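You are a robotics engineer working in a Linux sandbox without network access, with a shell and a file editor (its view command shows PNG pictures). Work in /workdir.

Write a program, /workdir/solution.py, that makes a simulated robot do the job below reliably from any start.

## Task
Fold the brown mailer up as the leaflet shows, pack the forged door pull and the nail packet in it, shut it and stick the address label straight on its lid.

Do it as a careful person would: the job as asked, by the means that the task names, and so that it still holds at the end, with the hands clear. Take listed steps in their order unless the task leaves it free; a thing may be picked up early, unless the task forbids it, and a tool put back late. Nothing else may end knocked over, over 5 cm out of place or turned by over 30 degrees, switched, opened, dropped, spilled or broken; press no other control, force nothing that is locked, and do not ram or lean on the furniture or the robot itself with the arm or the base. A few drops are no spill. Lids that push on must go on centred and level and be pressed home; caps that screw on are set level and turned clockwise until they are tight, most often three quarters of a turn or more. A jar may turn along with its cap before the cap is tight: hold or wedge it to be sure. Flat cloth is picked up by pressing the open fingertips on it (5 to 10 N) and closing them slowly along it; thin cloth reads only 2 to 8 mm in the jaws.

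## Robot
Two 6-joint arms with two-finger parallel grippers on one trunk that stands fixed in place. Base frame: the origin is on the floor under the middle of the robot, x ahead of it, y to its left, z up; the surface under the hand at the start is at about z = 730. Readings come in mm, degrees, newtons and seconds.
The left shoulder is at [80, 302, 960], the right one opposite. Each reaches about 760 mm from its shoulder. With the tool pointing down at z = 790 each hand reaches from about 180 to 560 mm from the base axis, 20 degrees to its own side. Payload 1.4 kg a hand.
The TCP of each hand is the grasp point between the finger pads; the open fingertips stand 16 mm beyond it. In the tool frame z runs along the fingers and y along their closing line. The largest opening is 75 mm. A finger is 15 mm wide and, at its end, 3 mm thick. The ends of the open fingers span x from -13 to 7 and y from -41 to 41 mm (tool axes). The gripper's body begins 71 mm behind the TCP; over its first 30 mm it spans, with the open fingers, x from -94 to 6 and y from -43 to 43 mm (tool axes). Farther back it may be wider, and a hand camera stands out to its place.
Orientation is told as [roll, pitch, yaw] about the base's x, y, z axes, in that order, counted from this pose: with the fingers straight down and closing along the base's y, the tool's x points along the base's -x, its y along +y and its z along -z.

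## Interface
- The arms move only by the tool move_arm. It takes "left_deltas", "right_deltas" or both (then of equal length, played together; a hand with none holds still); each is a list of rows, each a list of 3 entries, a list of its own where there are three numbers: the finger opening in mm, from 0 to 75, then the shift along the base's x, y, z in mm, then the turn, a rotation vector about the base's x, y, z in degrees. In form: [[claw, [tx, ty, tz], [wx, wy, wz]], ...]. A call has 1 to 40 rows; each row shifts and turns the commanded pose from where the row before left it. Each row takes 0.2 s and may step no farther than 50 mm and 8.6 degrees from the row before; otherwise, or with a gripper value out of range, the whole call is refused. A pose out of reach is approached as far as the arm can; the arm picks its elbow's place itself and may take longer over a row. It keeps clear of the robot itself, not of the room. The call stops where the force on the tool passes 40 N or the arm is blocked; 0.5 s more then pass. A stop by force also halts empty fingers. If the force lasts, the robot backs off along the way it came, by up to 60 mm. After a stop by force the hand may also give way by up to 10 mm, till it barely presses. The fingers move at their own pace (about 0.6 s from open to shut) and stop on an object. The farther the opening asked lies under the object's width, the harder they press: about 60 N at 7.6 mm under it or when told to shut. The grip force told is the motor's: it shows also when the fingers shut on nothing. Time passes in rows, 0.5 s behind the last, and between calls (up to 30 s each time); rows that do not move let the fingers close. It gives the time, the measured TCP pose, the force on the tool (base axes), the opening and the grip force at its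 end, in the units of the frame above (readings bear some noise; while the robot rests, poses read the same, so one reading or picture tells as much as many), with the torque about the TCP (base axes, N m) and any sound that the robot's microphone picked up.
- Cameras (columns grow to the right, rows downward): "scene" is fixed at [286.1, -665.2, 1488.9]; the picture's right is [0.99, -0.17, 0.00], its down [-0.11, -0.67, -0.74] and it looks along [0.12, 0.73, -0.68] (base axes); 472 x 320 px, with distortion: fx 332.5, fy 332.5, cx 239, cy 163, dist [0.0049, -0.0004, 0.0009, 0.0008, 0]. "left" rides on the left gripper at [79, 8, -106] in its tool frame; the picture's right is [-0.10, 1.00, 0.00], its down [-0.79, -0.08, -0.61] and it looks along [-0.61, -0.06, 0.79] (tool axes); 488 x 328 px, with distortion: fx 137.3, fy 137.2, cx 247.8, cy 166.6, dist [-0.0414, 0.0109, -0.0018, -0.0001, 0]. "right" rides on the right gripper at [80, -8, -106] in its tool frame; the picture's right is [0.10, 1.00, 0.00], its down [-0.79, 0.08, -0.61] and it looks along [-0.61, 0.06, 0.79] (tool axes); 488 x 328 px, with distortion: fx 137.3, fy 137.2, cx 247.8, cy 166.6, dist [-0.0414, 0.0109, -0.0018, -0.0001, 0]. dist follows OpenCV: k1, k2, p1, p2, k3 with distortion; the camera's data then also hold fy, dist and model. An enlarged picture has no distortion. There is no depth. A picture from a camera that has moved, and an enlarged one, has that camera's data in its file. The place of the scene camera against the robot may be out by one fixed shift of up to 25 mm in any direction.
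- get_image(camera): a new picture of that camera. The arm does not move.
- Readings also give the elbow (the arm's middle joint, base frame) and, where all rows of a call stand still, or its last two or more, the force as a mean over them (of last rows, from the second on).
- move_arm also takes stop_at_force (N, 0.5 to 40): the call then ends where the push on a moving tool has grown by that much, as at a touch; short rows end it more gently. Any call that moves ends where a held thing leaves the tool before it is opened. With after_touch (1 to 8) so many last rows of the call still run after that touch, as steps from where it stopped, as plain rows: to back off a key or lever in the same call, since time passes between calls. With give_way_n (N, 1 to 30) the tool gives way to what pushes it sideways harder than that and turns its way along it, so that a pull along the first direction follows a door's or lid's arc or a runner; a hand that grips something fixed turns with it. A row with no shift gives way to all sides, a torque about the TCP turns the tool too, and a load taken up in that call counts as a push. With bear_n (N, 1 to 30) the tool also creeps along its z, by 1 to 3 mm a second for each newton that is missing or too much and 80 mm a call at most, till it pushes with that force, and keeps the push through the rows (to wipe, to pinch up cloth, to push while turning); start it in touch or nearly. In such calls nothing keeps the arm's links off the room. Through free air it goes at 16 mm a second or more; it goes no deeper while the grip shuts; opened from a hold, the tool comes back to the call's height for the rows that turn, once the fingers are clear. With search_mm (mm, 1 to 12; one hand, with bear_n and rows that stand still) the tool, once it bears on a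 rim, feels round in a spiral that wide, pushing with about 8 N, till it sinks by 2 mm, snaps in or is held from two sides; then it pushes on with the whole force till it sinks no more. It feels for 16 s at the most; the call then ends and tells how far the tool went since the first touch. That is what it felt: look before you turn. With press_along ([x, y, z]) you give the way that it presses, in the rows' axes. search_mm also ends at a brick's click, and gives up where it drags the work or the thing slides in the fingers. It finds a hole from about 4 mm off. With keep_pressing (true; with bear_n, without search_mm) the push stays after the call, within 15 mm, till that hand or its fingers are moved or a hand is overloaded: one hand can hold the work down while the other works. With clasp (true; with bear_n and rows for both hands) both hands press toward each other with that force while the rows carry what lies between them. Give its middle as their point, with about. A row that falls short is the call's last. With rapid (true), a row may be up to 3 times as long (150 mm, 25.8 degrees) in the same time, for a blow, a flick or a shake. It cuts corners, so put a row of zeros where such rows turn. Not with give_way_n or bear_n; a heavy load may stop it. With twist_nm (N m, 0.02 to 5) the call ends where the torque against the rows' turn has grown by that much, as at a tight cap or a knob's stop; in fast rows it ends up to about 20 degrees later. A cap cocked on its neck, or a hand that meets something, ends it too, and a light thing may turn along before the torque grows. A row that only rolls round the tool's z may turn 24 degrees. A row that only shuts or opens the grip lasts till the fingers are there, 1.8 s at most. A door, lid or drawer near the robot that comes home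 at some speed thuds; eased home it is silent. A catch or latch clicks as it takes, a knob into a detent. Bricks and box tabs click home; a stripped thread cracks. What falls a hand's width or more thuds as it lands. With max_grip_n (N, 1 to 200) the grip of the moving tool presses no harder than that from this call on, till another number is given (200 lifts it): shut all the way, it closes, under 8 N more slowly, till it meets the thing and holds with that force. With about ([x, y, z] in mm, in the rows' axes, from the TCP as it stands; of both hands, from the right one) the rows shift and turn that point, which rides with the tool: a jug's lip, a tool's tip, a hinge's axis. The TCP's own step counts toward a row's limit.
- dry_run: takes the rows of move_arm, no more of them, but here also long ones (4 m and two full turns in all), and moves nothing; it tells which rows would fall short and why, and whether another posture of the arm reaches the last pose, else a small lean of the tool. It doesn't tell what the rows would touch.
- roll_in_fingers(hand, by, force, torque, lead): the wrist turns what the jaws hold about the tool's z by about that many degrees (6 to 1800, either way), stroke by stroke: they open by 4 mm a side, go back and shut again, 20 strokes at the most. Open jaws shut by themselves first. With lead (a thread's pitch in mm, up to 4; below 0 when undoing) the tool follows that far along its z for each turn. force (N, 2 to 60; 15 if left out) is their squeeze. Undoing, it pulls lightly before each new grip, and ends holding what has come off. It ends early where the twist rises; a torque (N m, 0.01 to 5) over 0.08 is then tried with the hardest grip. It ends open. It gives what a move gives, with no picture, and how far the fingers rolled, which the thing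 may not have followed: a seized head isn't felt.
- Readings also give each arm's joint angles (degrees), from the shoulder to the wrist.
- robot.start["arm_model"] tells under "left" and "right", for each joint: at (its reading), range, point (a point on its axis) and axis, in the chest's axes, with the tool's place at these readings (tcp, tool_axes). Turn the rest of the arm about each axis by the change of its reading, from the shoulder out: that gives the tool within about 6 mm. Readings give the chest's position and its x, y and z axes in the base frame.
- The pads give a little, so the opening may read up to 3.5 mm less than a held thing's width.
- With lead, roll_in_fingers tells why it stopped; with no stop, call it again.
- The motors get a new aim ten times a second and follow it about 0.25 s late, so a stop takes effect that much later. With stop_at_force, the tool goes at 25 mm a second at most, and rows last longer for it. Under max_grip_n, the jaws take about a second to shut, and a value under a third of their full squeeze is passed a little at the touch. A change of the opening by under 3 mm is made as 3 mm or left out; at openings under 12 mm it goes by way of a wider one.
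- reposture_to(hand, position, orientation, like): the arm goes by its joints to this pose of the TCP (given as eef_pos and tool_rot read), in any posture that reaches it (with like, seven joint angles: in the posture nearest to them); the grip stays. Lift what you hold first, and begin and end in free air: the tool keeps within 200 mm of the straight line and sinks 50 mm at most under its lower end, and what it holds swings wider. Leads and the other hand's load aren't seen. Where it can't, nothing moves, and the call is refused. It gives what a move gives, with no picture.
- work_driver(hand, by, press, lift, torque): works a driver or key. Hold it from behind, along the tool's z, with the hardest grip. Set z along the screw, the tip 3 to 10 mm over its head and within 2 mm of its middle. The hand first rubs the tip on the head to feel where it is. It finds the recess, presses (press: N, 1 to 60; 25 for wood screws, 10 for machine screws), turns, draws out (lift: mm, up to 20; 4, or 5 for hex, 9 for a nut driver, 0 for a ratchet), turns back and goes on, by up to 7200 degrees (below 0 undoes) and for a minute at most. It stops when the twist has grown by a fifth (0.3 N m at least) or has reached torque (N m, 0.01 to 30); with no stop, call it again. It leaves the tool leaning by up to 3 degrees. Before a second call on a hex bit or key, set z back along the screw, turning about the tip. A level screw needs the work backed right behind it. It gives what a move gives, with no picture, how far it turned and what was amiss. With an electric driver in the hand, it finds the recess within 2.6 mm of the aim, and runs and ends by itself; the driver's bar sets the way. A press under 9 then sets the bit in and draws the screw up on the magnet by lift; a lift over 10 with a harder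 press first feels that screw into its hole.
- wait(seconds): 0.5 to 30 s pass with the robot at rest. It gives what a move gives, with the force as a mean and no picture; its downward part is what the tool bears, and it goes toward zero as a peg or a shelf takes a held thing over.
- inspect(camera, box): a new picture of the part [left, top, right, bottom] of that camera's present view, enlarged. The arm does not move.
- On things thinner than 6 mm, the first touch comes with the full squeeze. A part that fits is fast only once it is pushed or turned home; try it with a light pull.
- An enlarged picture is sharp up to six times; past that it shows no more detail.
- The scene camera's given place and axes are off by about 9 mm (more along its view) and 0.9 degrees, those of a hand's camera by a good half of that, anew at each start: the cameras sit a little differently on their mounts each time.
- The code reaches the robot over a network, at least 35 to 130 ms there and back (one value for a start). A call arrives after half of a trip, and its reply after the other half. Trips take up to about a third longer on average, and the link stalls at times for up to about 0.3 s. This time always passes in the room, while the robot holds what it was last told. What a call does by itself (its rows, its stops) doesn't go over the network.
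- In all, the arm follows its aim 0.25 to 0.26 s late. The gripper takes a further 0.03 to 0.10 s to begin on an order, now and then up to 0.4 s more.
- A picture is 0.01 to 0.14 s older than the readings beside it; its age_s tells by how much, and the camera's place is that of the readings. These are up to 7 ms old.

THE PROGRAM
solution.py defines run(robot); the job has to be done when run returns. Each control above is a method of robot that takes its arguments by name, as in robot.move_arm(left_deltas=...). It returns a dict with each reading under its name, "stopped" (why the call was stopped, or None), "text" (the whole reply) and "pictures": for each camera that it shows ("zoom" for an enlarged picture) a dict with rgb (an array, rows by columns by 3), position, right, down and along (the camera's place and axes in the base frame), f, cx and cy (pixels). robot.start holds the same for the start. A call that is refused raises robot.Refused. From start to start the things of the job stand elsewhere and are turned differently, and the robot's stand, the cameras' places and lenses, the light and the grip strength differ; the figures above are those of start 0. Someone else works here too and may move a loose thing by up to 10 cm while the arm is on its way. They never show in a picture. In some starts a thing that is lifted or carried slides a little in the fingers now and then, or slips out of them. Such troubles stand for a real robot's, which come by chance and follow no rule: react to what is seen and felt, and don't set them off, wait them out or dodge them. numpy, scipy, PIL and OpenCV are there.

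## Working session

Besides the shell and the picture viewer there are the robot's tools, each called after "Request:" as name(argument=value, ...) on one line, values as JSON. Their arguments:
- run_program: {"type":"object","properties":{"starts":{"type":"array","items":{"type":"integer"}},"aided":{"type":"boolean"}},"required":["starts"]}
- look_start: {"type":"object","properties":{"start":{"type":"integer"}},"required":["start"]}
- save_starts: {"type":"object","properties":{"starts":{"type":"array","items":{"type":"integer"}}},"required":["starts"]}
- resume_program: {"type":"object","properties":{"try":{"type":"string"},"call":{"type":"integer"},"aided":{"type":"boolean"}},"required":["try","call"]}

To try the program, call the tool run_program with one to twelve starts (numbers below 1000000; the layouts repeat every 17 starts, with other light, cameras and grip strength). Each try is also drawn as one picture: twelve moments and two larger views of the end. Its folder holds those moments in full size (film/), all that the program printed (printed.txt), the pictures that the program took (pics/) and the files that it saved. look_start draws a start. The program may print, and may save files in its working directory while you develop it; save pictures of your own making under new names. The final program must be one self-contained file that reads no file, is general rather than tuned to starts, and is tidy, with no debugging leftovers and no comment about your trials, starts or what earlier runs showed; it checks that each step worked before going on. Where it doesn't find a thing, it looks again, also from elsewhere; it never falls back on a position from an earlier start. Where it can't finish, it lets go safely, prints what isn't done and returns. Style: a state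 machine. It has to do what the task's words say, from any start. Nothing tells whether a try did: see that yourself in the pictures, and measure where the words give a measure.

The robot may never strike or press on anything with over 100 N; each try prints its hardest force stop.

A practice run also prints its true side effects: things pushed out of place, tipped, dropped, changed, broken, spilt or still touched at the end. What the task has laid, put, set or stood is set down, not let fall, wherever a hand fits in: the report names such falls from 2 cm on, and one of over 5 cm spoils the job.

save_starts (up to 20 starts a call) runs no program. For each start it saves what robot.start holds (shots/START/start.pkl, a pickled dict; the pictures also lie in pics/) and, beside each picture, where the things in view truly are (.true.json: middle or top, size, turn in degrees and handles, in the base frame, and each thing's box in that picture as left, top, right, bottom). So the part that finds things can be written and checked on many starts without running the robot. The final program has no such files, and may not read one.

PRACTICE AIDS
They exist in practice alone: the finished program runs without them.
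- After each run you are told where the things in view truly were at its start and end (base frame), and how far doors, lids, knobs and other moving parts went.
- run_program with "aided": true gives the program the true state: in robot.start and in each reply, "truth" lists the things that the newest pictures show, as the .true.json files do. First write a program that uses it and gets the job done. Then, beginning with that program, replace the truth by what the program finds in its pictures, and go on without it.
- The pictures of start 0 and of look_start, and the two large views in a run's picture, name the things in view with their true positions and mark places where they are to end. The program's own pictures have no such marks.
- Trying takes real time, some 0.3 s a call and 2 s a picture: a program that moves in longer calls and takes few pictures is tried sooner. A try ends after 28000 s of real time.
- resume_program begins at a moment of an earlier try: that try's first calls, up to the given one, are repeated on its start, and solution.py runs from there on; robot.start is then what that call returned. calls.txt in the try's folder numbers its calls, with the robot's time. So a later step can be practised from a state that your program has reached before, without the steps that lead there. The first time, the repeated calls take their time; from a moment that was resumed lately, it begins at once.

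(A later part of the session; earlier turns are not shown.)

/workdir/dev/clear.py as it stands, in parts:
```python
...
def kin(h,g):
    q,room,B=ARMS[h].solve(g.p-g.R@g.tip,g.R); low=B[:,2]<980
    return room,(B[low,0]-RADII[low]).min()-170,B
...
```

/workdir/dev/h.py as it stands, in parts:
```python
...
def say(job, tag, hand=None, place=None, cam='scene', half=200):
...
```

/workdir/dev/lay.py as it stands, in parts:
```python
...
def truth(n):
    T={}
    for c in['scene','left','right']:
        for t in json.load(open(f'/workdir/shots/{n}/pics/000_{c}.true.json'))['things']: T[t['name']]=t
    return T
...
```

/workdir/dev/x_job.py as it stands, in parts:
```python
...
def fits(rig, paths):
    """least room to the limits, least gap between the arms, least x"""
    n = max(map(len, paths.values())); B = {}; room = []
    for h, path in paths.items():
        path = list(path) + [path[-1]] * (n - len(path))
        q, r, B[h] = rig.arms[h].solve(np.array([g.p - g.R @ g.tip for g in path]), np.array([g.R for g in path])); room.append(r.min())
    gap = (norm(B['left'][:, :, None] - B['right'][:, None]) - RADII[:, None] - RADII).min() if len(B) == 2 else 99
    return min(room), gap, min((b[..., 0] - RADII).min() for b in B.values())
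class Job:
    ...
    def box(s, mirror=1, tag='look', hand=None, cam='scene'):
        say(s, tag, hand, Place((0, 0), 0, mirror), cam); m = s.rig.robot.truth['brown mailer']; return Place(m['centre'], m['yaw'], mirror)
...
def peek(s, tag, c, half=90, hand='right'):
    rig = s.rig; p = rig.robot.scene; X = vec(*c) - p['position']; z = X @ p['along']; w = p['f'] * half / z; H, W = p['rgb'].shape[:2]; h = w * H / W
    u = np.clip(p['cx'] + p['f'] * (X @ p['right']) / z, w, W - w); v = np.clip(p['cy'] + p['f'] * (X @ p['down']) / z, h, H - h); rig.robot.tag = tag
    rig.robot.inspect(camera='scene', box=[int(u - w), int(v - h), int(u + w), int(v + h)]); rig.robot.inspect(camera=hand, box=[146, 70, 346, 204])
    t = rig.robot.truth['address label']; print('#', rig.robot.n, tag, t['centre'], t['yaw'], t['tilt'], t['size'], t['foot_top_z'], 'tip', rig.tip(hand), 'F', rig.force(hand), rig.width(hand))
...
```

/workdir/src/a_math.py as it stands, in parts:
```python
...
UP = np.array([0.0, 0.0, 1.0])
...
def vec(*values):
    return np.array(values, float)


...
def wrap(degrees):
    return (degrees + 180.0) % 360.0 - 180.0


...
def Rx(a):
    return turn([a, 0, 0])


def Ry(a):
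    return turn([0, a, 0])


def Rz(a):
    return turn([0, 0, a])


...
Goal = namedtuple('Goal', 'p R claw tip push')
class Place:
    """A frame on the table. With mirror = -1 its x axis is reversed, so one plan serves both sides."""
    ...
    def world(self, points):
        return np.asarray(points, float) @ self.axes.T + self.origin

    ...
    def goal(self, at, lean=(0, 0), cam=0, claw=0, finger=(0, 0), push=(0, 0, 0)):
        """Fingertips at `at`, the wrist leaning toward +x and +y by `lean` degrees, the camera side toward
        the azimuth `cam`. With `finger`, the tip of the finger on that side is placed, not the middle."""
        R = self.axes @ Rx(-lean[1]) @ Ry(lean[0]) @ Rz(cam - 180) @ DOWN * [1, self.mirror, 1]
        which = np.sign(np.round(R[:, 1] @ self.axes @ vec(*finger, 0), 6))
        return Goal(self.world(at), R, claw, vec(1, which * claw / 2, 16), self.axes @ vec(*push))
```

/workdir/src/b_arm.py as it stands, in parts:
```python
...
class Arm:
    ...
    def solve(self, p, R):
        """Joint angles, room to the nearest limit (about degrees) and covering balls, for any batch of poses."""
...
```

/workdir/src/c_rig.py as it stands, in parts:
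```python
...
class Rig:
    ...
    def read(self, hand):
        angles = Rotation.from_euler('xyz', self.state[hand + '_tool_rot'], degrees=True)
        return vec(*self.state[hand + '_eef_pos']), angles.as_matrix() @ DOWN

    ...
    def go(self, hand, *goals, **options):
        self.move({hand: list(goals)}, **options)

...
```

Request:
resume_program(try="068_start9", call=526, aided=true)

```text
start 9: the program ran to its end; ended at 760 s after 16 calls; force stops 0; side effects: pc label is still touched; picture: runs/070_start9/film.png
truly, at the start (base frame, mm): brown mailer middle [415.0, 78.0, 731.0], turned -111.0 degrees; forged door pull middle [519.0, 365.0, 744.0], turned 118.0 degrees; brown mailer inside top [419.0, 77.0, 733.0], turned -111.0 degrees; nail packet middle [407.0, 354.0, 739.0], turned 157.0 degrees; address label middle [586.0, -218.0, 805.0], turned -87.0 degrees; brown mailer left front ear middle [381.0, 207.0, 731.0], turned to -0.0 degrees (shut 90.0, open 0.0); brown mailer right front ear middle [303.0, 5.0, 731.0], turned to -0.0 degrees (shut 90.0, open 0.0); brown mailer left inner wall middle [477.0, 238.0, 731.0], turned to 0.0 degrees (shut 90.0, open 0.0); brown mailer right inner wall middle [353.0, -82.0, 731.0], turned to 0.0 degrees (shut 90.0, open 0.0); brown mailer left wall top middle [466.0, 211.0, 731.0], turned to 0.0 degrees (shut 90.0, open 0.0); brown mailer right wall top middle [363.0, -55.0, 731.0], turned to 0.0 degrees (shut 90.0, open 0.0); brown mailer left outer wall middle [456.0, 184.0, 731.0], turned to -0.0 degrees (shut 90.0, open 0.0); brown mailer right outer wall middle [374.0, -28.0, 731.0], turned to -0.0 degrees (shut 90.0, open 0.0); brown mailer front wall middle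 [341.0, 107.0, 731.0], turned to 0.0 degrees (shut 90.0, open 0.0); brown mailer right back ear middle [449.0, -51.0, 731.0], turned to 0.0 degrees (shut 90.0, open 0.0); brown mailer left back ear middle [527.0, 151.0, 731.0], turned to 0.0 degrees (shut 90.0, open 0.0)
truly, at the end (base frame, mm): address label middle [538.0, -221.0, 802.0], turned -85.0 degrees; brown mailer left wall top middle [384.0, 132.0, 782.0], turned to 90.9 degrees (shut 90.0, open 0.0); label feeder middle [646.0, -215.0, 767.0], turned -87.0 degrees; brown mailer left outer wall middle [384.0, 135.0, 757.0], turned to 89.4 degrees (shut 90.0, open 0.0); brown mailer left inner wall middle [384.0, 128.0, 757.0], turned to 88.3 degrees (shut 90.0, open 0.0); brown mailer lid middle [383.0, 47.0, 780.0], turned to 91.5 degrees (shut 90.0, open 0.0); brown mailer back wall middle [436.0, 46.0, 757.0], turned to 91.0 degrees (shut 90.0, open 0.0); brown mailer front wall middle [328.0, 48.0, 757.0], turned to 89.3 degrees (shut 90.0, open 0.0); brown mailer right wall top middle [381.0, -39.0, 783.0], turned to 80.8 degrees (shut 90.0, open 0.0); brown mailer right outer wall middle [381.0, -42.0, 757.0], turned to 89.5 degrees (shut 90.0, open 0.0); brown mailer right inner wall middle [381.0, -35.0, 759.0], turned to 98.3 degrees (shut 90.0, open 0.0); mailer leaflet middle [833.0, 146.0, 863.0], turned -79.0 degrees
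truly, parts that move: brown mailer left front ear turns from 90 (shut) to 0 (open) degrees: -0 at the start, -0 to -0 on the way, -0 at the end; brown mailer right front ear turns from 90 (shut) to 0 (open) degrees: -0 at the start, -0 to -0 on the way, -0 at the end; brown mailer left inner wall turns from 90 (shut) to 0 (open) degrees: 0 at the start, 0 to 88.3 on the way, 88.3 at the end; brown mailer right inner wall turns from 90 (shut) to 0 (open) degrees: 0 at the start, 0 to 98.3 on the way, 98.3 at the end; brown mailer left wall top turns from 90 (shut) to 0 (open) degrees: 0 at the start, 0 to 90.9 on the way, 90.9 at the end; brown mailer right wall top turns from 90 (shut) to 0 (open) degrees: 0 at the start, 0 to 80.8 on the way, 80.8 at the end; brown mailer left outer wall turns from 90 (shut) to 0 (open) degrees: -0 at the start, -0 to 89.4 on the way, 89.4 at the end; brown mailer right outer wall turns from 90 (shut) to 0 (open) degrees: -0 at the start, -0 to 89.5 on the way, 89.5 at the end
== label @526
#527 749s look | riw98 rwt81 rlw98 tf88 l92 llw97 [382, 47, 731] -91 
0 (np.float64(-20.09182899361724), 99, np.float64(146.78049393057938)) [0.6 0.8 0. ]
1 (np.float64(22.651176680332526), 99, np.float64(208.13443650435488)) [-0.6 -0.8 -0. ]
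# 530 near [586.0, -218.0, 805.0] -87.0 0 [89.0, 45.0, 0.0] [805.0, 806.0] tip [ 540.4 -253.   807.2] F [-5.4  1.3  3.3] 24.4
# 533 in [586.0, -218.0, 805.0] -87.0 0 [89.0, 45.0, 0.0] [805.0, 806.0] tip [ 577.4 -251.6  808.2] F [-7.   2.3  2.3] 24.4
# 536 grip [587.0, -216.0, 814.0] -92.0 10 [89.0, 45.0, 0.0] [805.0, 822.0] tip [ 577.  -248.9  813. ] F [-1.1 -0.1  3.4] 0.3
# 539 pull [577.0, -215.0, 811.0] -95.0 16 [89.0, 45.0, 0.0] [800.0, 822.0] tip [ 566.7 -250.   811.2] F [ 6.7 -3.  -3.5] 0.3
# 542 off [538.0, -221.0, 802.0] -85.0 34 [89.0, 45.0, 0.0] [775.0, 829.0] tip [ 531.4 -251.7  820.5] F [ 5.5 -2.1 -3.2] 0.3
== lay_label @542
```

```bash
cd /workdir; ./pv 070_start9 4 0.75
```

```text
(no output)
```

View /workdir/v/m.png

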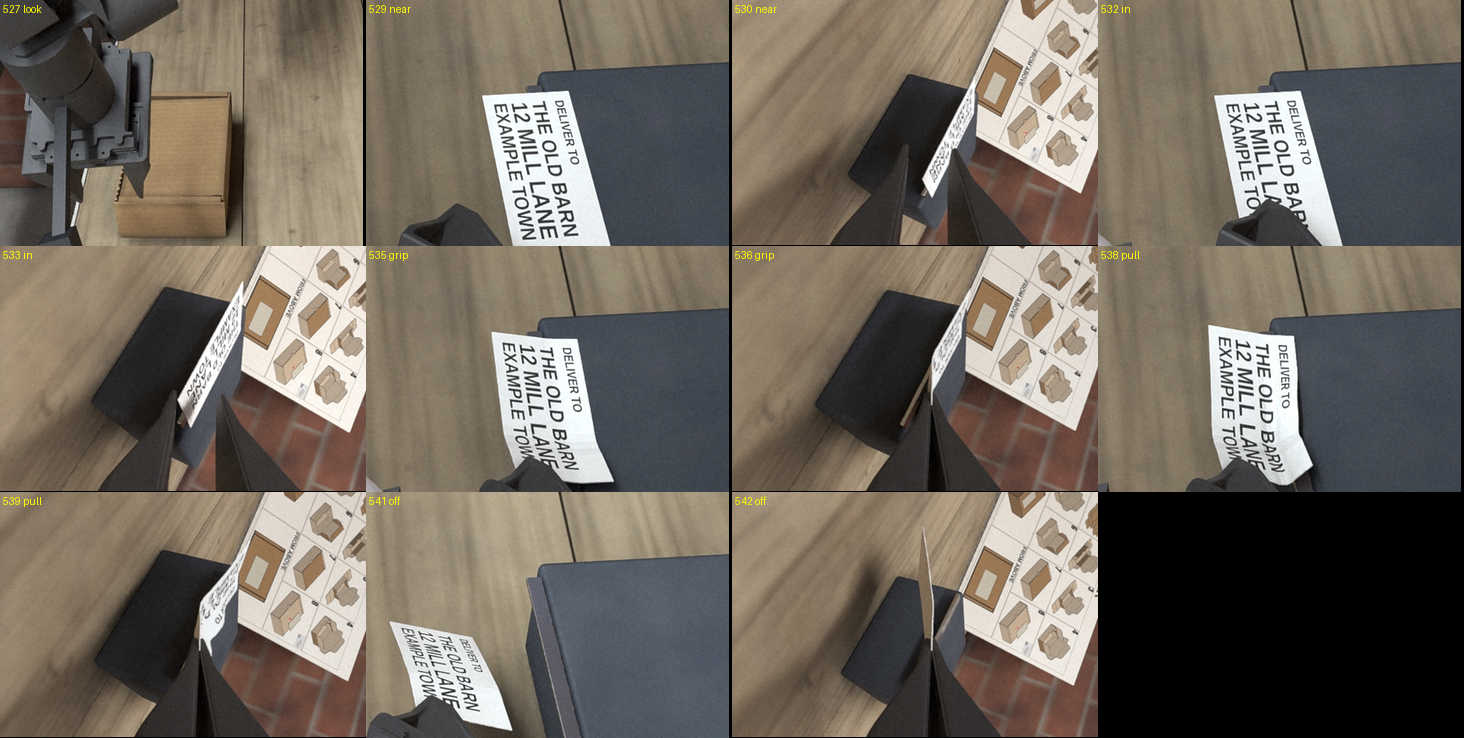

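```bash
cd /workdir; cat >> dev/x_job.py <<'E'
def lay_label(s):
    rig, R, L = s.rig, 'right', 'left'; B = s.box(); gam = 20; off = np.zeros(2); dyaw = 0
    def g(h, claw=0, out=0, back=0):
        Q = Place(B.world((0, -2, 0))[:2] + off, B.yaw + dyaw); M = Q.axes @ Ry(-gam) @ Rz(s.d) @ Rx(-90) @ Rz(180 * s.f)
        return Goal(Q.world((s.x + back, -11, 53 + h)) - out * M[:, 2], M, claw, vec(1, 0, 16), np.zeros(3))
    print(fits(rig, {R: [g(50), g(4)]}))
    rig.go(R, g(75, back=60), g(48)); peek(s, 'over', B.world((0, 0, 53)), 120)
    for _ in range(2):
        t = rig.robot.truth['address label']; dyaw += wrap(B.yaw - t['yaw']); off += B.world((2, -2, 0))[:2] - t['centre'][:2]; rig.go(R, g(46), speed=5); peek(s, 'aim', B.world((0, 0, 53)), 120)
    for h, back in ((30, 0), (18, 3), (6, 5)):
        rig.go(R, g(h, back=back), speed=3); peek(s, f'h{h}', B.world((0, 0, 53)), 120)
    dab = lambda x, z, push=0, claw=24: B.goal((x, -2, z), lean=(-30, 0), cam=180, claw=claw, push=(0, 0, -push))
    rig.go(L, dab(-60, 100), dab(-25, 70)); rig.go(L, dab(-25, 56), dab(-25, 55, 8), speed=4); peek(s, 'dab', B.world((0, 0, 53)), 120)
    rig.go(L, dab(-25, 64), dab(0, 64), dab(0, 56), dab(0, 55, 8), speed=5); peek(s, 'dab', B.world((0, 0, 53)), 120)
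    rig.go(R, g(10, 10, back=5), speed=2); peek(s, 'open', B.world((0, 0, 53)), 120)
    rig.go(R, g(10, 10, 15, back=5), speed=3); peek(s, 'out15', B.world((0, 0, 53)), 120)
    rig.go(R, g(10, 10, 45, back=5), speed=4); peek(s, 'out45', B.world((0, 0, 53)), 120)
    rig.go(R, g(40, 10, 110, back=5))
    for x in (14, 26, 38, -12, -38):
        rig.go(L, rig.goal[L]._replace(p=rig.goal[L].p + 14 * UP, push=np.zeros(3)), dab(x, 68), speed=8); rig.go(L, dab(x, 56), dab(x, 55, 8), speed=4)
    rig.go(L, dab(-38, 70), dab(-160, 130)); peek(s, 'done', B.world((0, 0, 53)), 120); say(s, 'end')
Job.lay_label = lay_label
E
STOP= ./b 070_start9 542; python3 dev/mock2.py
```

```text
 ['(np.float64(-2.6780126510964237), 99, np.float64(187.8230336973194))']
mock 594 calls 832 sMOCK 547 [347] {'body right': (-66, '')}
MOCK 548 [347] {'body right': (-128, '')}
MOCK 551 [347] {'body right': (-233, ''), 'room right': (-6, array([ 95.,  94.,  14.,   7., 139., 101.]))}
MOCK 552 [347] {'room right': (-83, array([ 99.,  93.,  14.,  13., 145., 107.])), 'body right': (-292, '')}
MOCK 555 [349] {'room right': (-84, array([ 99.,  94.,  14.,  11., 145., 107.])), 'body right': (-292, '')}
MOCK 558 [349] {'room right': (-83, array([100.,  95.,  14.,  11., 145., 107.])), 'body right': (-293, '')}
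MOCK 561 [349] {'room right': (-82, array([100.,  96.,  14.,   9., 145., 107.])), 'body right': (-293, '')}
MOCK 571 [353] {'room right': (-82, array([100.,  96.,  14.,   9., 145., 107.])), 'body right': (-293, '')}
MOCK 574 [354] {'room right': (-81, array([100.,  96.,  14.,  10., 145., 107.])), 'body right': (-304, '')}
MOCK 577 [355] {'room right': (-76, array([101.,  96.,  14.,  11., 146., 108.])), 'body right': (-326, '')}
MOCK 580 [356] {'room right': (-61, array([104.,  93.,  14.,  16., 149., 111.])), 'body right': (-374, '')}
```

```bash
cd /workdir; cat > /tmp/s3.py <<'E'
exec(open('/workdir/dev/clear.py').read())
for xy,yaw in (((382,47),-91),((382,47),-80),((382,47),-70),((382,47),-105)):
 for d in (55,70,85):
  o=''
  for gam,tx in ((20,0),(30,0),(20,10),(28,10)):
    Q=Place(xy,yaw); M=Q.axes@Ry(-gam)@Rx(-tx)@Rz(d)@Rx(-90)@Rz(180)
    g=Goal(Q.world((32,-11,57)),M,0,vec(1,0,16),np.zeros(3)); q,room,B=ARMS['right'].solve(g.p-g.R@g.tip,g.R); o+=f' | {room:.0f} {q[3:]} b{kin("right",g)[1]:.0f}'
  print(xy,yaw,d,o)
E
python3 /tmp/s3.py
```

```text
(382, 47) -91 55  | -2 [-90.  71.  72.] b20 | 16 [-72.  76.  65.] b26 | 8 [-80.  73.  79.] b24 | 23 [-65.  77.  74.] b29
(382, 47) -91 70  | 16 [-72.  51.  67.] b53 | 36 [-52.  57.  59.] b53 | 22 [-66.  52.  74.] b55 | 37 [-51.  57.  68.] b55
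(382, 47) -91 85  | 33 [-47.  35.  57.] b83 | 40 [-27.  42.  48.] b83 | 33 [-46.  35.  65.] b84 | 39 [-30.  41.  58.] b84
(382, 47) -80 55  | 8 [-80.  55.  66.] b52 | 24 [-64.  61.  57.] b51 | 18 [-70.  58.  71.] b52 | 31 [-57.  63.  65.] b51
(382, 47) -80 70  | 32 [-56.  38.  57.] b79 | 44 [-38.  46.  48.] b78 | 38 [-50.  40.  63.] b80 | 44 [-36.  46.  56.] b78
(382, 47) -80 85  | 24 [-21.  26.  40.] b114 | 33 [-5. 35. 32.] b112 | 24 [-20.  26.  48.] b114 | 32 [-7. 34. 42.] b113
(382, 47) -70 55  | 20 [-68.  43.  60.] b74 | 36 [-52.  49.  49.] b73 | 31 [-57.  46.  63.] b74 | 43 [-45.  52.  56.] b71
(382, 47) -70 70  | 27 [-36.  29.  45.] b107 | 36 [-20.  38.  35.] b104 | 29 [-29.  31.  50.] b106 | 37 [-18.  39.  43.] b103
(382, 47) -70 85  | 19 [12. 21. 17.] b145 | 29 [20. 31. 14.] b141 | 20 [14. 22. 26.] b144 | 28 [19. 30. 24.] b141
(382, 47) -105 55  | -9 [-97.  94.  79.] b-18 | 11 [-77.  97.  75.] b-10 | 3 [-85.  95.  88.] b-14 | 19 [-69.  98.  85.] b-6
(382, 47) -105 70  | 2 [-86.  70.  76.] b20 | 23 [-65.  75.  70.] b29 | 8 [-80.  71.  84.] b22 | 25 [-63.  75.  80.] b31
(382, 47) -105 85  | 18 [-70.  50.  71.] b49 | 40 [-48.  55.  64.] b52 | 19 [-69.  50.  80.] b52 | 36 [-52.  54.  74.] b54
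```

```bash
cd /workdir; sed -i 's/M = Q.axes @ Ry(-gam) @ Rz(s.d)/M = Q.axes @ Ry(-gam) @ Rx(-6) @ Rz(s.d)/; s/gam = 20; off/gam = 25; off/' dev/x_job.py; STOP= ./b 070_start9 542; python3 dev/mock2.py 2>&1 | head -3
```

```text
MOCK 547 [347] {'body right': (-63, '')}
MOCK 548 [347] {'body right': (-125, '')}
MOCK 551 [347] {'body right': (-229, ''), 'room right': (-16, array([ 95.,  90.,  14.,  22., 138., 112.]))}
```

Request:
resume_program(try="070_start9", call=542, aided=true)

```text
start 9: the program ran to its end; ended at 807 s after 50 calls; force stops 0; side effects: none; picture: runs/071_start9/film.png
truly, at the start (base frame, mm): brown mailer middle [415.0, 78.0, 731.0], turned -111.0 degrees; forged door pull middle [519.0, 365.0, 744.0], turned 118.0 degrees; brown mailer inside top [419.0, 77.0, 733.0], turned -111.0 degrees; nail packet middle [407.0, 354.0, 739.0], turned 157.0 degrees; address label middle [586.0, -218.0, 805.0], turned -87.0 degrees; brown mailer left front ear middle [381.0, 207.0, 731.0], turned to -0.0 degrees (shut 90.0, open 0.0); brown mailer right front ear middle [303.0, 5.0, 731.0], turned to -0.0 degrees (shut 90.0, open 0.0); brown mailer left inner wall middle [477.0, 238.0, 731.0], turned to 0.0 degrees (shut 90.0, open 0.0); brown mailer right inner wall middle [353.0, -82.0, 731.0], turned to 0.0 degrees (shut 90.0, open 0.0); brown mailer left wall top middle [466.0, 211.0, 731.0], turned to 0.0 degrees (shut 90.0, open 0.0); brown mailer right wall top middle [363.0, -55.0, 731.0], turned to 0.0 degrees (shut 90.0, open 0.0); brown mailer left outer wall middle [456.0, 184.0, 731.0], turned to -0.0 degrees (shut 90.0, open 0.0); brown mailer right outer wall middle [374.0, -28.0, 731.0], turned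 to -0.0 degrees (shut 90.0, open 0.0); brown mailer front wall middle [341.0, 107.0, 731.0], turned to 0.0 degrees (shut 90.0, open 0.0); brown mailer right back ear middle [449.0, -51.0, 731.0], turned to 0.0 degrees (shut 90.0, open 0.0); brown mailer left back ear middle [527.0, 151.0, 731.0], turned to 0.0 degrees (shut 90.0, open 0.0)
truly, at the end (base frame, mm): brown mailer middle [383.0, 46.0, 731.0], turned -90.0 degrees; address label middle [379.0, 43.0, 782.0], turned -91.0 degrees; brown mailer left wall top middle [383.0, 131.0, 782.0], turned to 90.9 degrees (shut 90.0, open 0.0); brown mailer right wall top middle [383.0, -39.0, 783.0], turned to 80.8 degrees (shut 90.0, open 0.0); brown mailer left outer wall middle [383.0, 135.0, 757.0], turned to 89.4 degrees (shut 90.0, open 0.0); brown mailer left inner wall middle [383.0, 127.0, 757.0], turned to 88.3 degrees (shut 90.0, open 0.0); brown mailer right outer wall middle [383.0, -42.0, 757.0], turned to 89.5 degrees (shut 90.0, open 0.0); brown mailer right lid wing middle [384.0, -28.0, 762.0], turned to 97.9 degrees (shut 90.0, open 0.0); brown mailer right inner wall middle [383.0, -35.0, 759.0], turned to 98.3 degrees (shut 90.0, open 0.0); brown mailer front wall middle [329.0, 46.0, 757.0], turned to 89.4 degrees (shut 90.0, open 0.0); brown mailer tuck flap middle [332.0, 46.0, 756.0], turned to 88.0 degrees (shut 90.0, open 0.0); brown mailer lid middle [384.0, 46.0, 780.0], turned to 91.5 degrees (shut 90.0, open 0.0); brown mailer back wall middle [437.0, 46.0, 757.0], turned to 91.0 degrees (shut 90.0, open 0.0); label feeder middle [646.0, -215.0, 767.0], turned -87.0 degrees; mailer leaflet middle [833.0, 146.0, 863.0], turned -79.0 degrees
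truly, parts that move: brown mailer left front ear turns from 90 (shut) to 0 (open) degrees: -0 at the start, -0 to 89.5 on the way, 89.5 at the end; brown mailer right front ear turns from 90 (shut) to 0 (open) degrees: -0 at the start, -0 to 89.5 on the way, 89.5 at the end; brown mailer left inner wall turns from 90 (shut) to 0 (open) degrees: 0 at the start, 0 to 88.3 on the way, 88.3 at the end; brown mailer right inner wall turns from 90 (shut) to 0 (open) degrees: 0 at the start, 0 to 98.3 on the way, 98.3 at the end; brown mailer left wall top turns from 90 (shut) to 0 (open) degrees: 0 at the start, 0 to 90.9 on the way, 90.9 at the end; brown mailer right wall top turns from 90 (shut) to 0 (open) degrees: 0 at the start, 0 to 80.8 on the way, 80.8 at the end; brown mailer left outer wall turns from 90 (shut) to 0 (open) degrees: -0 at the start, -0 to 89.4 on the way, 89.4 at the end; brown mailer right outer wall turns from 90 (shut) to 0 (open) degrees: -0 at the start, -0 to 89.5 on the way, 89.5 at the end
== lay_label @542
#543 760s look | riw98 rwt81 rlw98 tf88 l92 llw97 [382, 47, 731] -91 
(np.float64(12.522240137975245), 99, np.float64(188.39607948681962))
# 546 over [377.0, 44.0, 812.0] -94.0 34 [89.0, 45.0, 0.0] [787.0, 837.0] tip [363.9  15.9 831.3] F [-2.  -1.9  4. ] 0.3
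# 549 aim [386.0, 47.0, 816.0] -93.0 32 [89.0, 45.0, 0.0] [792.0, 840.0] tip [376.5  16.8 835.2] F [-2.7 -1.3  3.4] 0.3
# 552 aim [379.0, 46.0, 814.0] -91.0 33 [89.0, 45.0, 0.0] [789.0, 838.0] tip [370.2  15.2 833.3] F [ 0.5  2.4 -3.9] 0.3
# 555 h30 [377.0, 46.0, 800.0] -91.0 22 [89.0, 45.0, 0.0] [782.0, 818.0] tip [367.2  13.  813.1] F [-3.3 -0.2  3.9] 0.3
# 558 h18 [377.0, 45.0, 795.0] -92.0 14 [89.0, 45.0, 0.0] [782.0, 807.0] tip [367.6  11.1 802. ] F [-2.7 -0.4  4.2] 0.3
# 561 h6 [379.0, 45.0, 789.0] -92.0 3 [89.0, 45.0, 0.0] [782.0, 797.0] tip [368.8  10.3 792.3] F [-1.5  0.   5.1] 0.3
# 565 dab [379.0, 45.0, 790.0] -92.0 2 [89.0, 45.0, 0.0] [782.0, 797.0] tip [369.1  10.1 792.6] F [-0.9 -0.3  4.6] 0.3
# 568 dab [380.0, 45.0, 790.0] -91.0 2 [89.0, 45.0, 0.0] [782.0, 797.0] tip [370.   10.  792.8] F [-1.1 -0.6  2.9] 0.3
# 571 open [379.0, 44.0, 789.0] -91.0 2 [89.0, 45.0, 0.0] [781.0, 796.0] tip [369.8  10.8 797.1] F [ 0.9  1.9 -4.9] 10.4
# 574 out15 [379.0, 43.0, 782.0] -91.0 2 [89.0, 45.0, 0.0] [781.0, 784.0] tip [361.   -2.4 800.2] F [ 0.8  2.  -6. ] 10.4
# 577 out45 [379.0, 43.0, 782.0] -91.0 2 [89.0, 45.0, 0.0] [781.0, 784.0] tip [345.5 -24.  810.5] F [ 0.7  1.9 -4.9] 10.4
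# 591 done [379.0, 43.0, 782.0] -91.0 3 [89.0, 45.0, 0.0] [780.0, 783.0] tip [314.2 -72.3 869.4] F [ 0.8  1.1 -3.2] 10.4
#592 807s end | riw98 rwt81 rlw98 tf88 l92 llw97 [383, 46, 731] -90 
== None @592
```

```bash
cd /workdir; ./pv 071_start9
```

```text
[(543, 'look', 'scene'), (545, 'over', 'scene'), (546, 'over', 'right'), (548, 'aim', 'scene'), (549, 'aim', 'right'), (551, 'aim', 'scene'), (552, 'aim', 'right'), (554, 'h30', 'scene'), (555, 'h30', 'right'), (557, 'h18', 'scene'), (558, 'h18', 'right'), (560, 'h6', 'scene'), (561, 'h6', 'right'), (564, 'dab', 'scene'), (565, 'dab', 'right'), (567, 'dab', 'scene'), (568, 'dab', 'right'), (570, 'open', 'scene'), (571, 'open', 'right'), (573, 'out15', 'scene'), (574, 'out15', 'right'), (576, 'out45', 'scene'), (577, 'out45', 'right'), (590, 'done', 'scene'), (591, 'done', 'right'), (592, 'end', 'scene')]
```

```bash
cd /workdir; ./pv 071_start9 3 0.9 551 560 561 567 570 571 573 576 590
```

```text
(no output)
```

View /workdir/v/m.png

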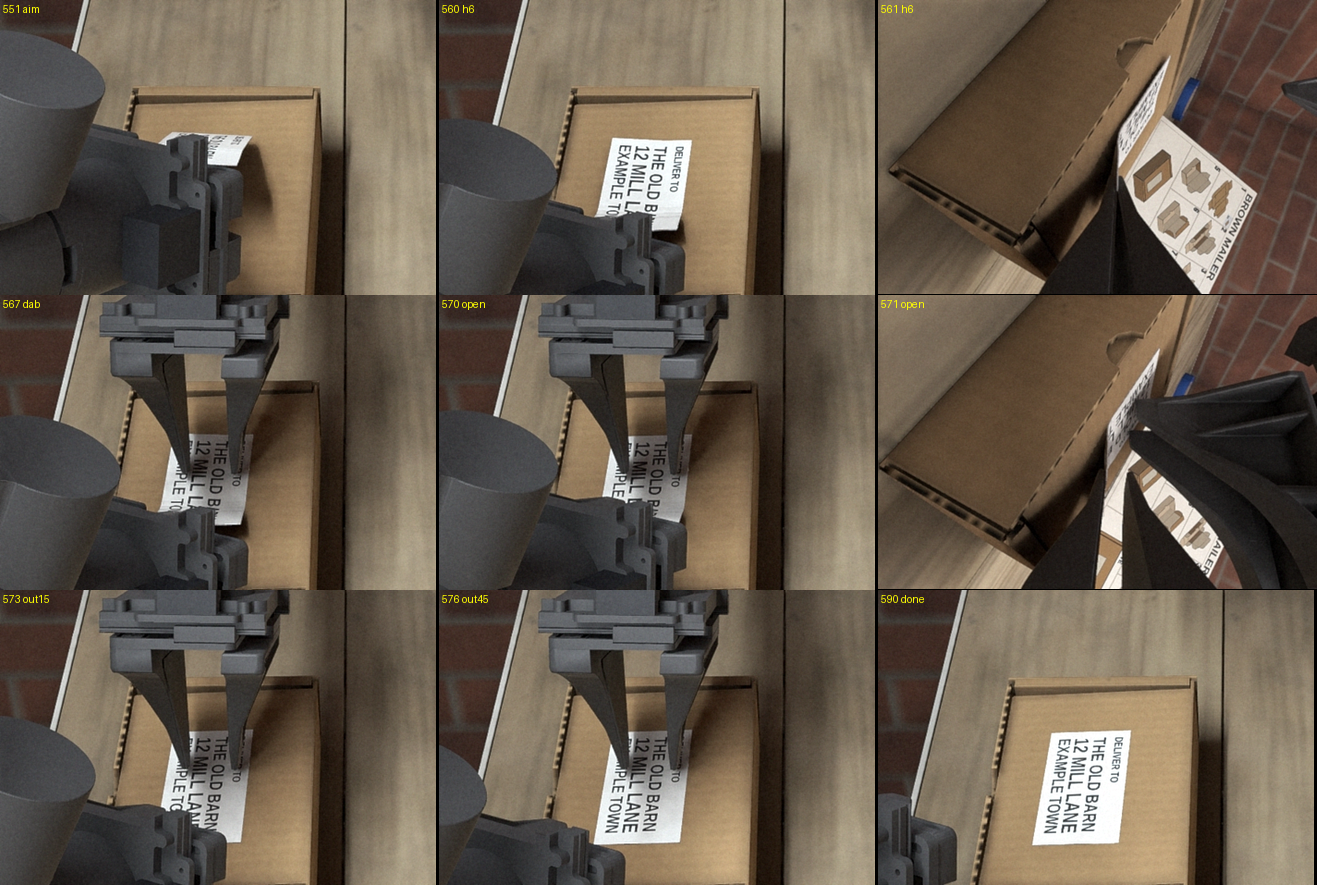

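```bash
cd /workdir; cp dev/x_job.py dev/x_job_ok.py; cat dev/flat.py; cat dev/t7.py; cat dev/e3.py | head -20; cat dev/lay.py | head -30
```

```text
HALF=np.array([(10.7,-105),(85.3,-105),(85.3,-103),(110.5,-100.7),(134.7,-87),(134.7,-61),(131,-57.3),(131,-55.3),(139.4,-55.3),(139.4,-51.3),(195,-48),(195,48),(139.4,51.3),(139.4,55.3),(131,55.3),(131,57.3),(134.7,61),(134.7,87),(110.5,100.7),(85.3,103),(85.3,105),(77.5,105),(77.5,107.3),(85,109),(97.5,118),(108,132),(118.7,151),(118.7,187.5),(77.5,201.5),(77.5,209.5),(72.5,209.5),(72.5,233),(71,241),(66.6,247.4),(60,251.8),(52.5,253.3)],float)
NOTCH=np.array([(-7.6,-97.4),(0,-94.3),(7.6,-97.4)])
OUTLINE=np.vstack([HALF,HALF[::-1]*[-1,1],NOTCH])
def samples(poly,step,minlen=6):
    P=[];T=[]
    for a,b in zip(poly,np.roll(poly,-1,0)):
        L=np.linalg.norm(b-a)
        if L<minlen: continue
        n=max(1,int(L/step))
        for k in range(n): P.append(a+(b-a)*(k+.5)/n); T.append((b-a)/L)
    return np.array(P),np.array(T)
OP,OT=samples(OUTLINE,5)
LP=[];LT=[]
for sx in(1,-1):
    for sy in(1,-1):
        for y in(21,25,29,33,36): LP.append((sx*81.6,sy*y)); LT.append((0,1))
        for x in range(97,130,4): LP.append((sx*x,sy*56.3)); LT.append((1,0))
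LP=np.array(LP,float);LT=np.array(LT,float)
def feats(rgb):
    g=cv2.GaussianBlur(rgb.astype(np.float32),(0,0),0.8)+2; l=np.log(g)
    return l[...,0]-l[...,1]+0.3*(l[...,1]-l[...,2]), np.log(g.mean(2))
def samp(img,uv):
    sh=uv.shape[:-1]; uv=uv.reshape(-1,uv.shape[-2],2).astype(np.float32)
    return cv2.remap(img,uv[...,0],uv[...,1],cv2.INTER_LINEAR,borderMode=cv2.BORDER_CONSTANT,borderValue=np.nan).reshape(sh)
def moved(cam,x,about):
    D=rv(x[3:6]); c=dict(cam); c['position']=about+D@(cam['position']-about)+x[:3]
    for k in('right','down','along'): c[k]=D@cam[k]
    return c
def fit_cam(cam,o,yaw,tcp,x0=None,dbg=False):
    C,Lm=feats(cam['rgb']); R=Rz(yaw); W=lambda P,z:np.c_[P,np.full(len(P),z)]@R.T+o
    X=np.vstack([W(OP,1.8),W(LP,2.0)]); T=np.vstack([W(OT,0),W(LT,0)])-o; no=len(OP)
    x=np.zeros(6) if x0 is None else x0.copy()
    for rng in(14,14,10,7,5,4,3,3):
        c=moved(cam,x,tcp); uv=proj(c,X); t=proj(c,X+T)-uv; sc=np.linalg.norm(t,axis=1); t/=sc[:,None]; n=np.c_[-t[:,1],t[:,0]]
        d=X-c['position']; front=(d@c['along'])>0.35*np.linalg.norm(d,axis=1)
        ks=np.arange(-rng-4,rng+4.01,0.5); G=uv[:,None]+ks[None,:,None]*n[:,None]
        A=sum(samp(C,G+a*t[:,None]) for a in(-1.5,0,1.5))/3; B=sum(samp(Lm,G+a*t[:,None]) for a in(-1.5,0,1.5))/3
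        from scipy.ndimage import gaussian_filter1d as g1
        S=np.where(np.arange(len(X))[:,None]<no,-g1(A,3,order=1,axis=1)*7.5,g1(B,2.5,order=2,axis=1)*6)
        dark=B<np.nanmedian(B)-0.9
        S[:no][g1(dark[:no].astype(float),4,axis=1)>0.15]=0
        S=np.nan_to_num(S)[:,8:-8]; kk=ks[8:-8]
        j=np.argmax(np.minimum(S,0.15)*(1-0.4*(kk/rng)**2),1); ii=np.arange(len(X))
        for _ in range(3):
            j=np.clip(j,1,len(kk)-2); j=j+np.where(S[ii,j+1]>S[ii,j],1,np.where(S[ii,j-1]>S[ii,j],-1,0))
        j=np.clip(j,1,len(kk)-2); a,b_,c_=S[ii,j-1],S[ii,j],S[ii,j+1]
        off=kk[j]+0.5*np.clip(0.5*(a-c_)/np.minimum(a-2*b_+c_,-1e-6),-1,1); ok=front&(b_>0.03)&(j>1)&(j<len(kk)-2)
        tg=uv+off[:,None]*n
        for it in range(4):
            f=lambda x:((proj(moved(cam,x,tcp),X[ok])-tg[ok])*n[ok]).sum(1)
            r=f(x); J=np.stack([(f(x+np.eye(6)[k]*.1)-r)/.1 for k in range(6)],1)
            w=1/(1+(r/(max(0.6,rng/5)))**2); Pi=np.diag([1/8**2]*3+[1/4**2]*3)*rng/3
            H=J.T@(J*w[:,None])+Pi; x=x-np.linalg.solve(H,J.T@(w*r)+Pi@x)
    if dbg: return x,w.sum(),H,proj(moved(cam,x,tcp),X)[front],tg[ok]
    return x,w.sum(),H
import sys
for f in('base','kin','flat'): exec(open(f'/workdir/dev/{f}.py').read())
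from scipy.optimize import least_squares
np.set_printoptions(precision=2)
a_=np.array([-73,0,122.]); a_/=np.linalg.norm(a_); UPV=np.cross([0,1,0],a_)
def rect(p,t,R):
    gy,gu=np.meshgrid(np.arange(-60,60,.25),np.arange(18,-26,-.25)); X=np.array([7,0,16])+gy[...,None]*[0,1,0]+gu[...,None]*UPV
    uv=proj(p,t+X@R.T).astype(np.float32); return cv2.remap(p['rgb'],uv[...,0],uv[...,1],cv2.INTER_CUBIC)
def apex(im):
    g=im[...,0].astype(float); out=[]
    for s in(0,1):
        h=g[:,240*s:240*s+240]; m=(h<(np.percentile(h[-30:],15)+np.median(h[:20]))/2).astype(np.uint8); n,lab,st,_=cv2.connectedComponentsWithStats(m); k=1+np.argmax(st[1:,4]); top=st[k,1]
        out.append((-60+.25*(240*s+np.nonzero(lab[top+6:top+10]==k)[1].mean()),18-.25*top))
    return np.array(out)
ims=[]
for run in ('005_start1','005_start9'):
    out,o,yaw=pickle.load(open(f'/workdir/v/cal_{run}.pkl','rb')); st=pickle.load(open(f'/workdir/shots/{run.split("start")[1]}/start.pkl','rb')); L=pickle.load(open(f'/workdir/runs/{run}/log.pkl','rb'))
    for h in('left','right'):
        K=Kin(st,h); D=[d for d in out if d[0]==h]
        im=np.median([rect(l[3],np.array(l[4][h+'_eef_pos']),rpy(l[4][h+'_tool_rot'])) for l in L if l[0]=='pic' and l[2]=='z' and l[1]==h],0).astype(np.uint8); ims.append(im); ap=apex(im); print(run,h,'apex',ap.ravel())
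        pre=[]
        for _,q,x,n,H,tcp,R,cam in D:
            p,_,A,P=K.fk(q,True); J=np.vstack([np.cross(A,tcp-P).T*np.pi/180,A.T])
            ms=[(1,1.3,(P[1]+P[2])/2),(2,1.0,(P[2]+P[3])/2),(3,.45,P[4]),(4,.4,P[5]),(5,.6,tcp+R@[-43,0,-90])]
            tau=np.array([sum(A[j]@np.cross((c-P[j])/1000,[0,0,-9.81*m]) for k,m,c in ms if k>=j) for j in range(6)])
            cp=cam['position']; Jc=np.vstack([np.c_[R,np.cross(R.T,tcp-cp).T*np.pi/180],np.c_[np.zeros((3,3)),R]]); c0=R.T@(cp-tcp)
            Jb=np.array([[1,0,0,0,0,0],[0,1,0,0,0,0],np.r_[np.cross([0,0,1],tcp-o)*np.pi/180,0,0,1]]).T
            pre.append((J,tau,Jc,Jb,x,np.linalg.cholesky(np.linalg.inv(np.linalg.inv(H)+np.diag([.3**2]*3+[.1**2]*3))).T))
        def tips(m):
            X=np.array([7,0,16])+ap[:,:1]*[0,1,0]+ap[:,1:]*UPV; d=(X-c0)@rv(m[3:]).T; c=c0+m[:3]
            Y=c+d*(((np.array([7,0,16])-c)@a_)/(d@a_))[:,None]-[7,0,16]; return np.c_[Y[:,1],Y@UPV]
        def res(v,raw=False):
            R_=[]
            for J,tau,Jc,Jb,x,Lw in pre:
                e=J@(v[:6]+v[15:21]*tau+v[21:27]*np.tanh(tau/.03))+Jc@v[6:12]+Jb@v[12:15]-x; e[2]+=v[27]; R_.append(e if raw else Lw@e)
            if raw: return np.array(R_)
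            return np.r_[np.concatenate(R_),v/np.array([3]*6+[5]*3+[.6]*3+[6,6,.6]+[.3]*6+[.4]*6+[5]),(tips(v[6:12])-[[-39.2,-1.3],[39.2,-1.3]]).ravel()*3]
        s=least_squares(res,np.zeros(28),loss='soft_l1',f_scale=2); v=s.x; E=res(v,True)
        print('  ',int(s.cost),'rms',E.std(0),'off',v[:6],'cam',v[6:12],'b',v[12:15],v[27].round(1),'sag',v[15:21],'play',v[21:27])
        if run[-1]=='9' and h=='left':
            for k in np.argsort([p[1][4] for p in pre]): print(pre[k][1][3:],D[k][1].round(),D[k][3].round(),np.linalg.solve(pre[k][0],-E[k]))
def exp(b):
    b.frame(); W=b.W; X=-45; b.dz['left']=-2
    b.tg('right',[330,-250,900],DOWN,0)
    Rl=lambda a:b.M@Rx(-a)@DOWN
    def st(): b.tip('left',(0,b.last['left_gripper_width']/2,16)); print('   grip',b.last['left_grip_force']); b.zoom_at('left',W(X,-80,10),110); b.angles()
    b.tg('left',W(X,-80,50),Rl(-2.5),64); b.tg('left',W(X,-80,8),Rl(-2.5),64); b.tg('left',W(X,-80,-4),Rl(-2.5),64,speed=4); st()
    b.tp({'left':[(W(X,-78,-4),Rl(-2.5),40,(0,0,16))]*4},max_grip_n=4); st()
    w=b.last['left_gripper_width']; p,R=b.true('left'); y=(b.M.T@(p+R@[0,w/2,16]-b.c))[1]
    for a in (8,20,35,50):
        b.tg('left',W(X,y,-3),Rl(a),40,(0,w/2,16),turn=3); st()
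    b.tg('left',W(X,y,-3),Rl(50),75,(0,37.5,16)); b.go('left');st()
    b.tg('left',W(X,y,40),Rl(0),75,(0,37.5,16)); st()
    b.robot.wait(seconds=8); st()
import json,pickle,numpy as np,cv2
G={}
for f in('base','kin','flat'): exec(open(f'/workdir/dev/{f}.py').read(),G)
def truth(n):
    T={}
    for c in['scene','left','right']:
        for t in json.load(open(f'/workdir/shots/{n}/pics/000_{c}.true.json'))['things']: T[t['name']]=t
    return T
if __name__=='__main__':
  ims=[]
  for n in range(17):
    T=truth(n); st=pickle.load(open(f'/workdir/shots/{n}/start.pkl','rb'))
    s=0.27; Wd,H=int(1300*s),int(900*s)
    gx,gy=np.meshgrid(900-np.arange(H)/s,650-np.arange(Wd)/s,indexing='ij'); X=np.stack([gx,gy,np.full_like(gx,730)],-1)
    p=st['pictures']['scene']; uv=G['proj'](p,X).astype(np.float32); im=cv2.remap(p['rgb'],uv[...,0],uv[...,1],cv2.INTER_LINEAR)
    px=lambda P:np.round(np.c_[(650-P[:,1])*s,(900-P[:,0])*s]).astype(np.int32)
    def poly(P,c,yaw,col): cv2.polylines(im,[px(np.array(P,float)@G['Rz'](yaw)[:2,:2].T+c[:2])],True,col,1,cv2.LINE_AA)
    rect=lambda a,b:[(-a/2,-b/2),(a/2,-b/2),(a/2,b/2),(-a/2,b/2)]
    m=T.get('brown mailer')
    if m: poly(G['OUTLINE'],np.array(m['centre']),m['yaw'],(255,255,0)); poly(rect(176,108),np.array(m['centre']),m['yaw'],(255,255,0))
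    for k,col in(('forged door pull',(255,0,0)),('nail packet',(0,255,0)),('address label',(0,255,255))):
        if k in T:
            t=T[k]; poly(rect(*t['size'][:2]),np.array(t['centre']),t['yaw'],col)
            if 'label' in k: poly(np.array(rect(120,118))+[0,60],np.array(t['centre']),t['yaw'],col)
    for y in(300,-300): cv2.circle(im,tuple(px(np.array([[60,y]]))[0].tolist()),4,(255,0,255),-1)
    cv2.putText(im,f"{n} {m['centre'][:2] if m else ''} {m['yaw'] if m else ''}",(2,12),0,.42,(255,255,255),1)
    ims.append(im)
  ims+= [ims[0]*0]*3
  cv2.imwrite('/workdir/v/a.png',np.vstack([np.hstack(ims[i:i+4]) for i in range(0,20,4)])[...,::-1])
  print(truth(0)['forged door pull'],truth(0)['address label'],truth(0)['nail packet'])
```

```bash
cd /workdir; python3 - <<'E'
from PIL import Image
W=Image.new('RGB',(354*5,240*4))
for n in range(17):
    W.paste(Image.open(f'shots/{n}/pics/000_scene.png').resize((354,240),Image.LANCZOS),((n%5)*354,(n//5)*240))
W.save('v/m.png')
E
```

```text
(no output)
```

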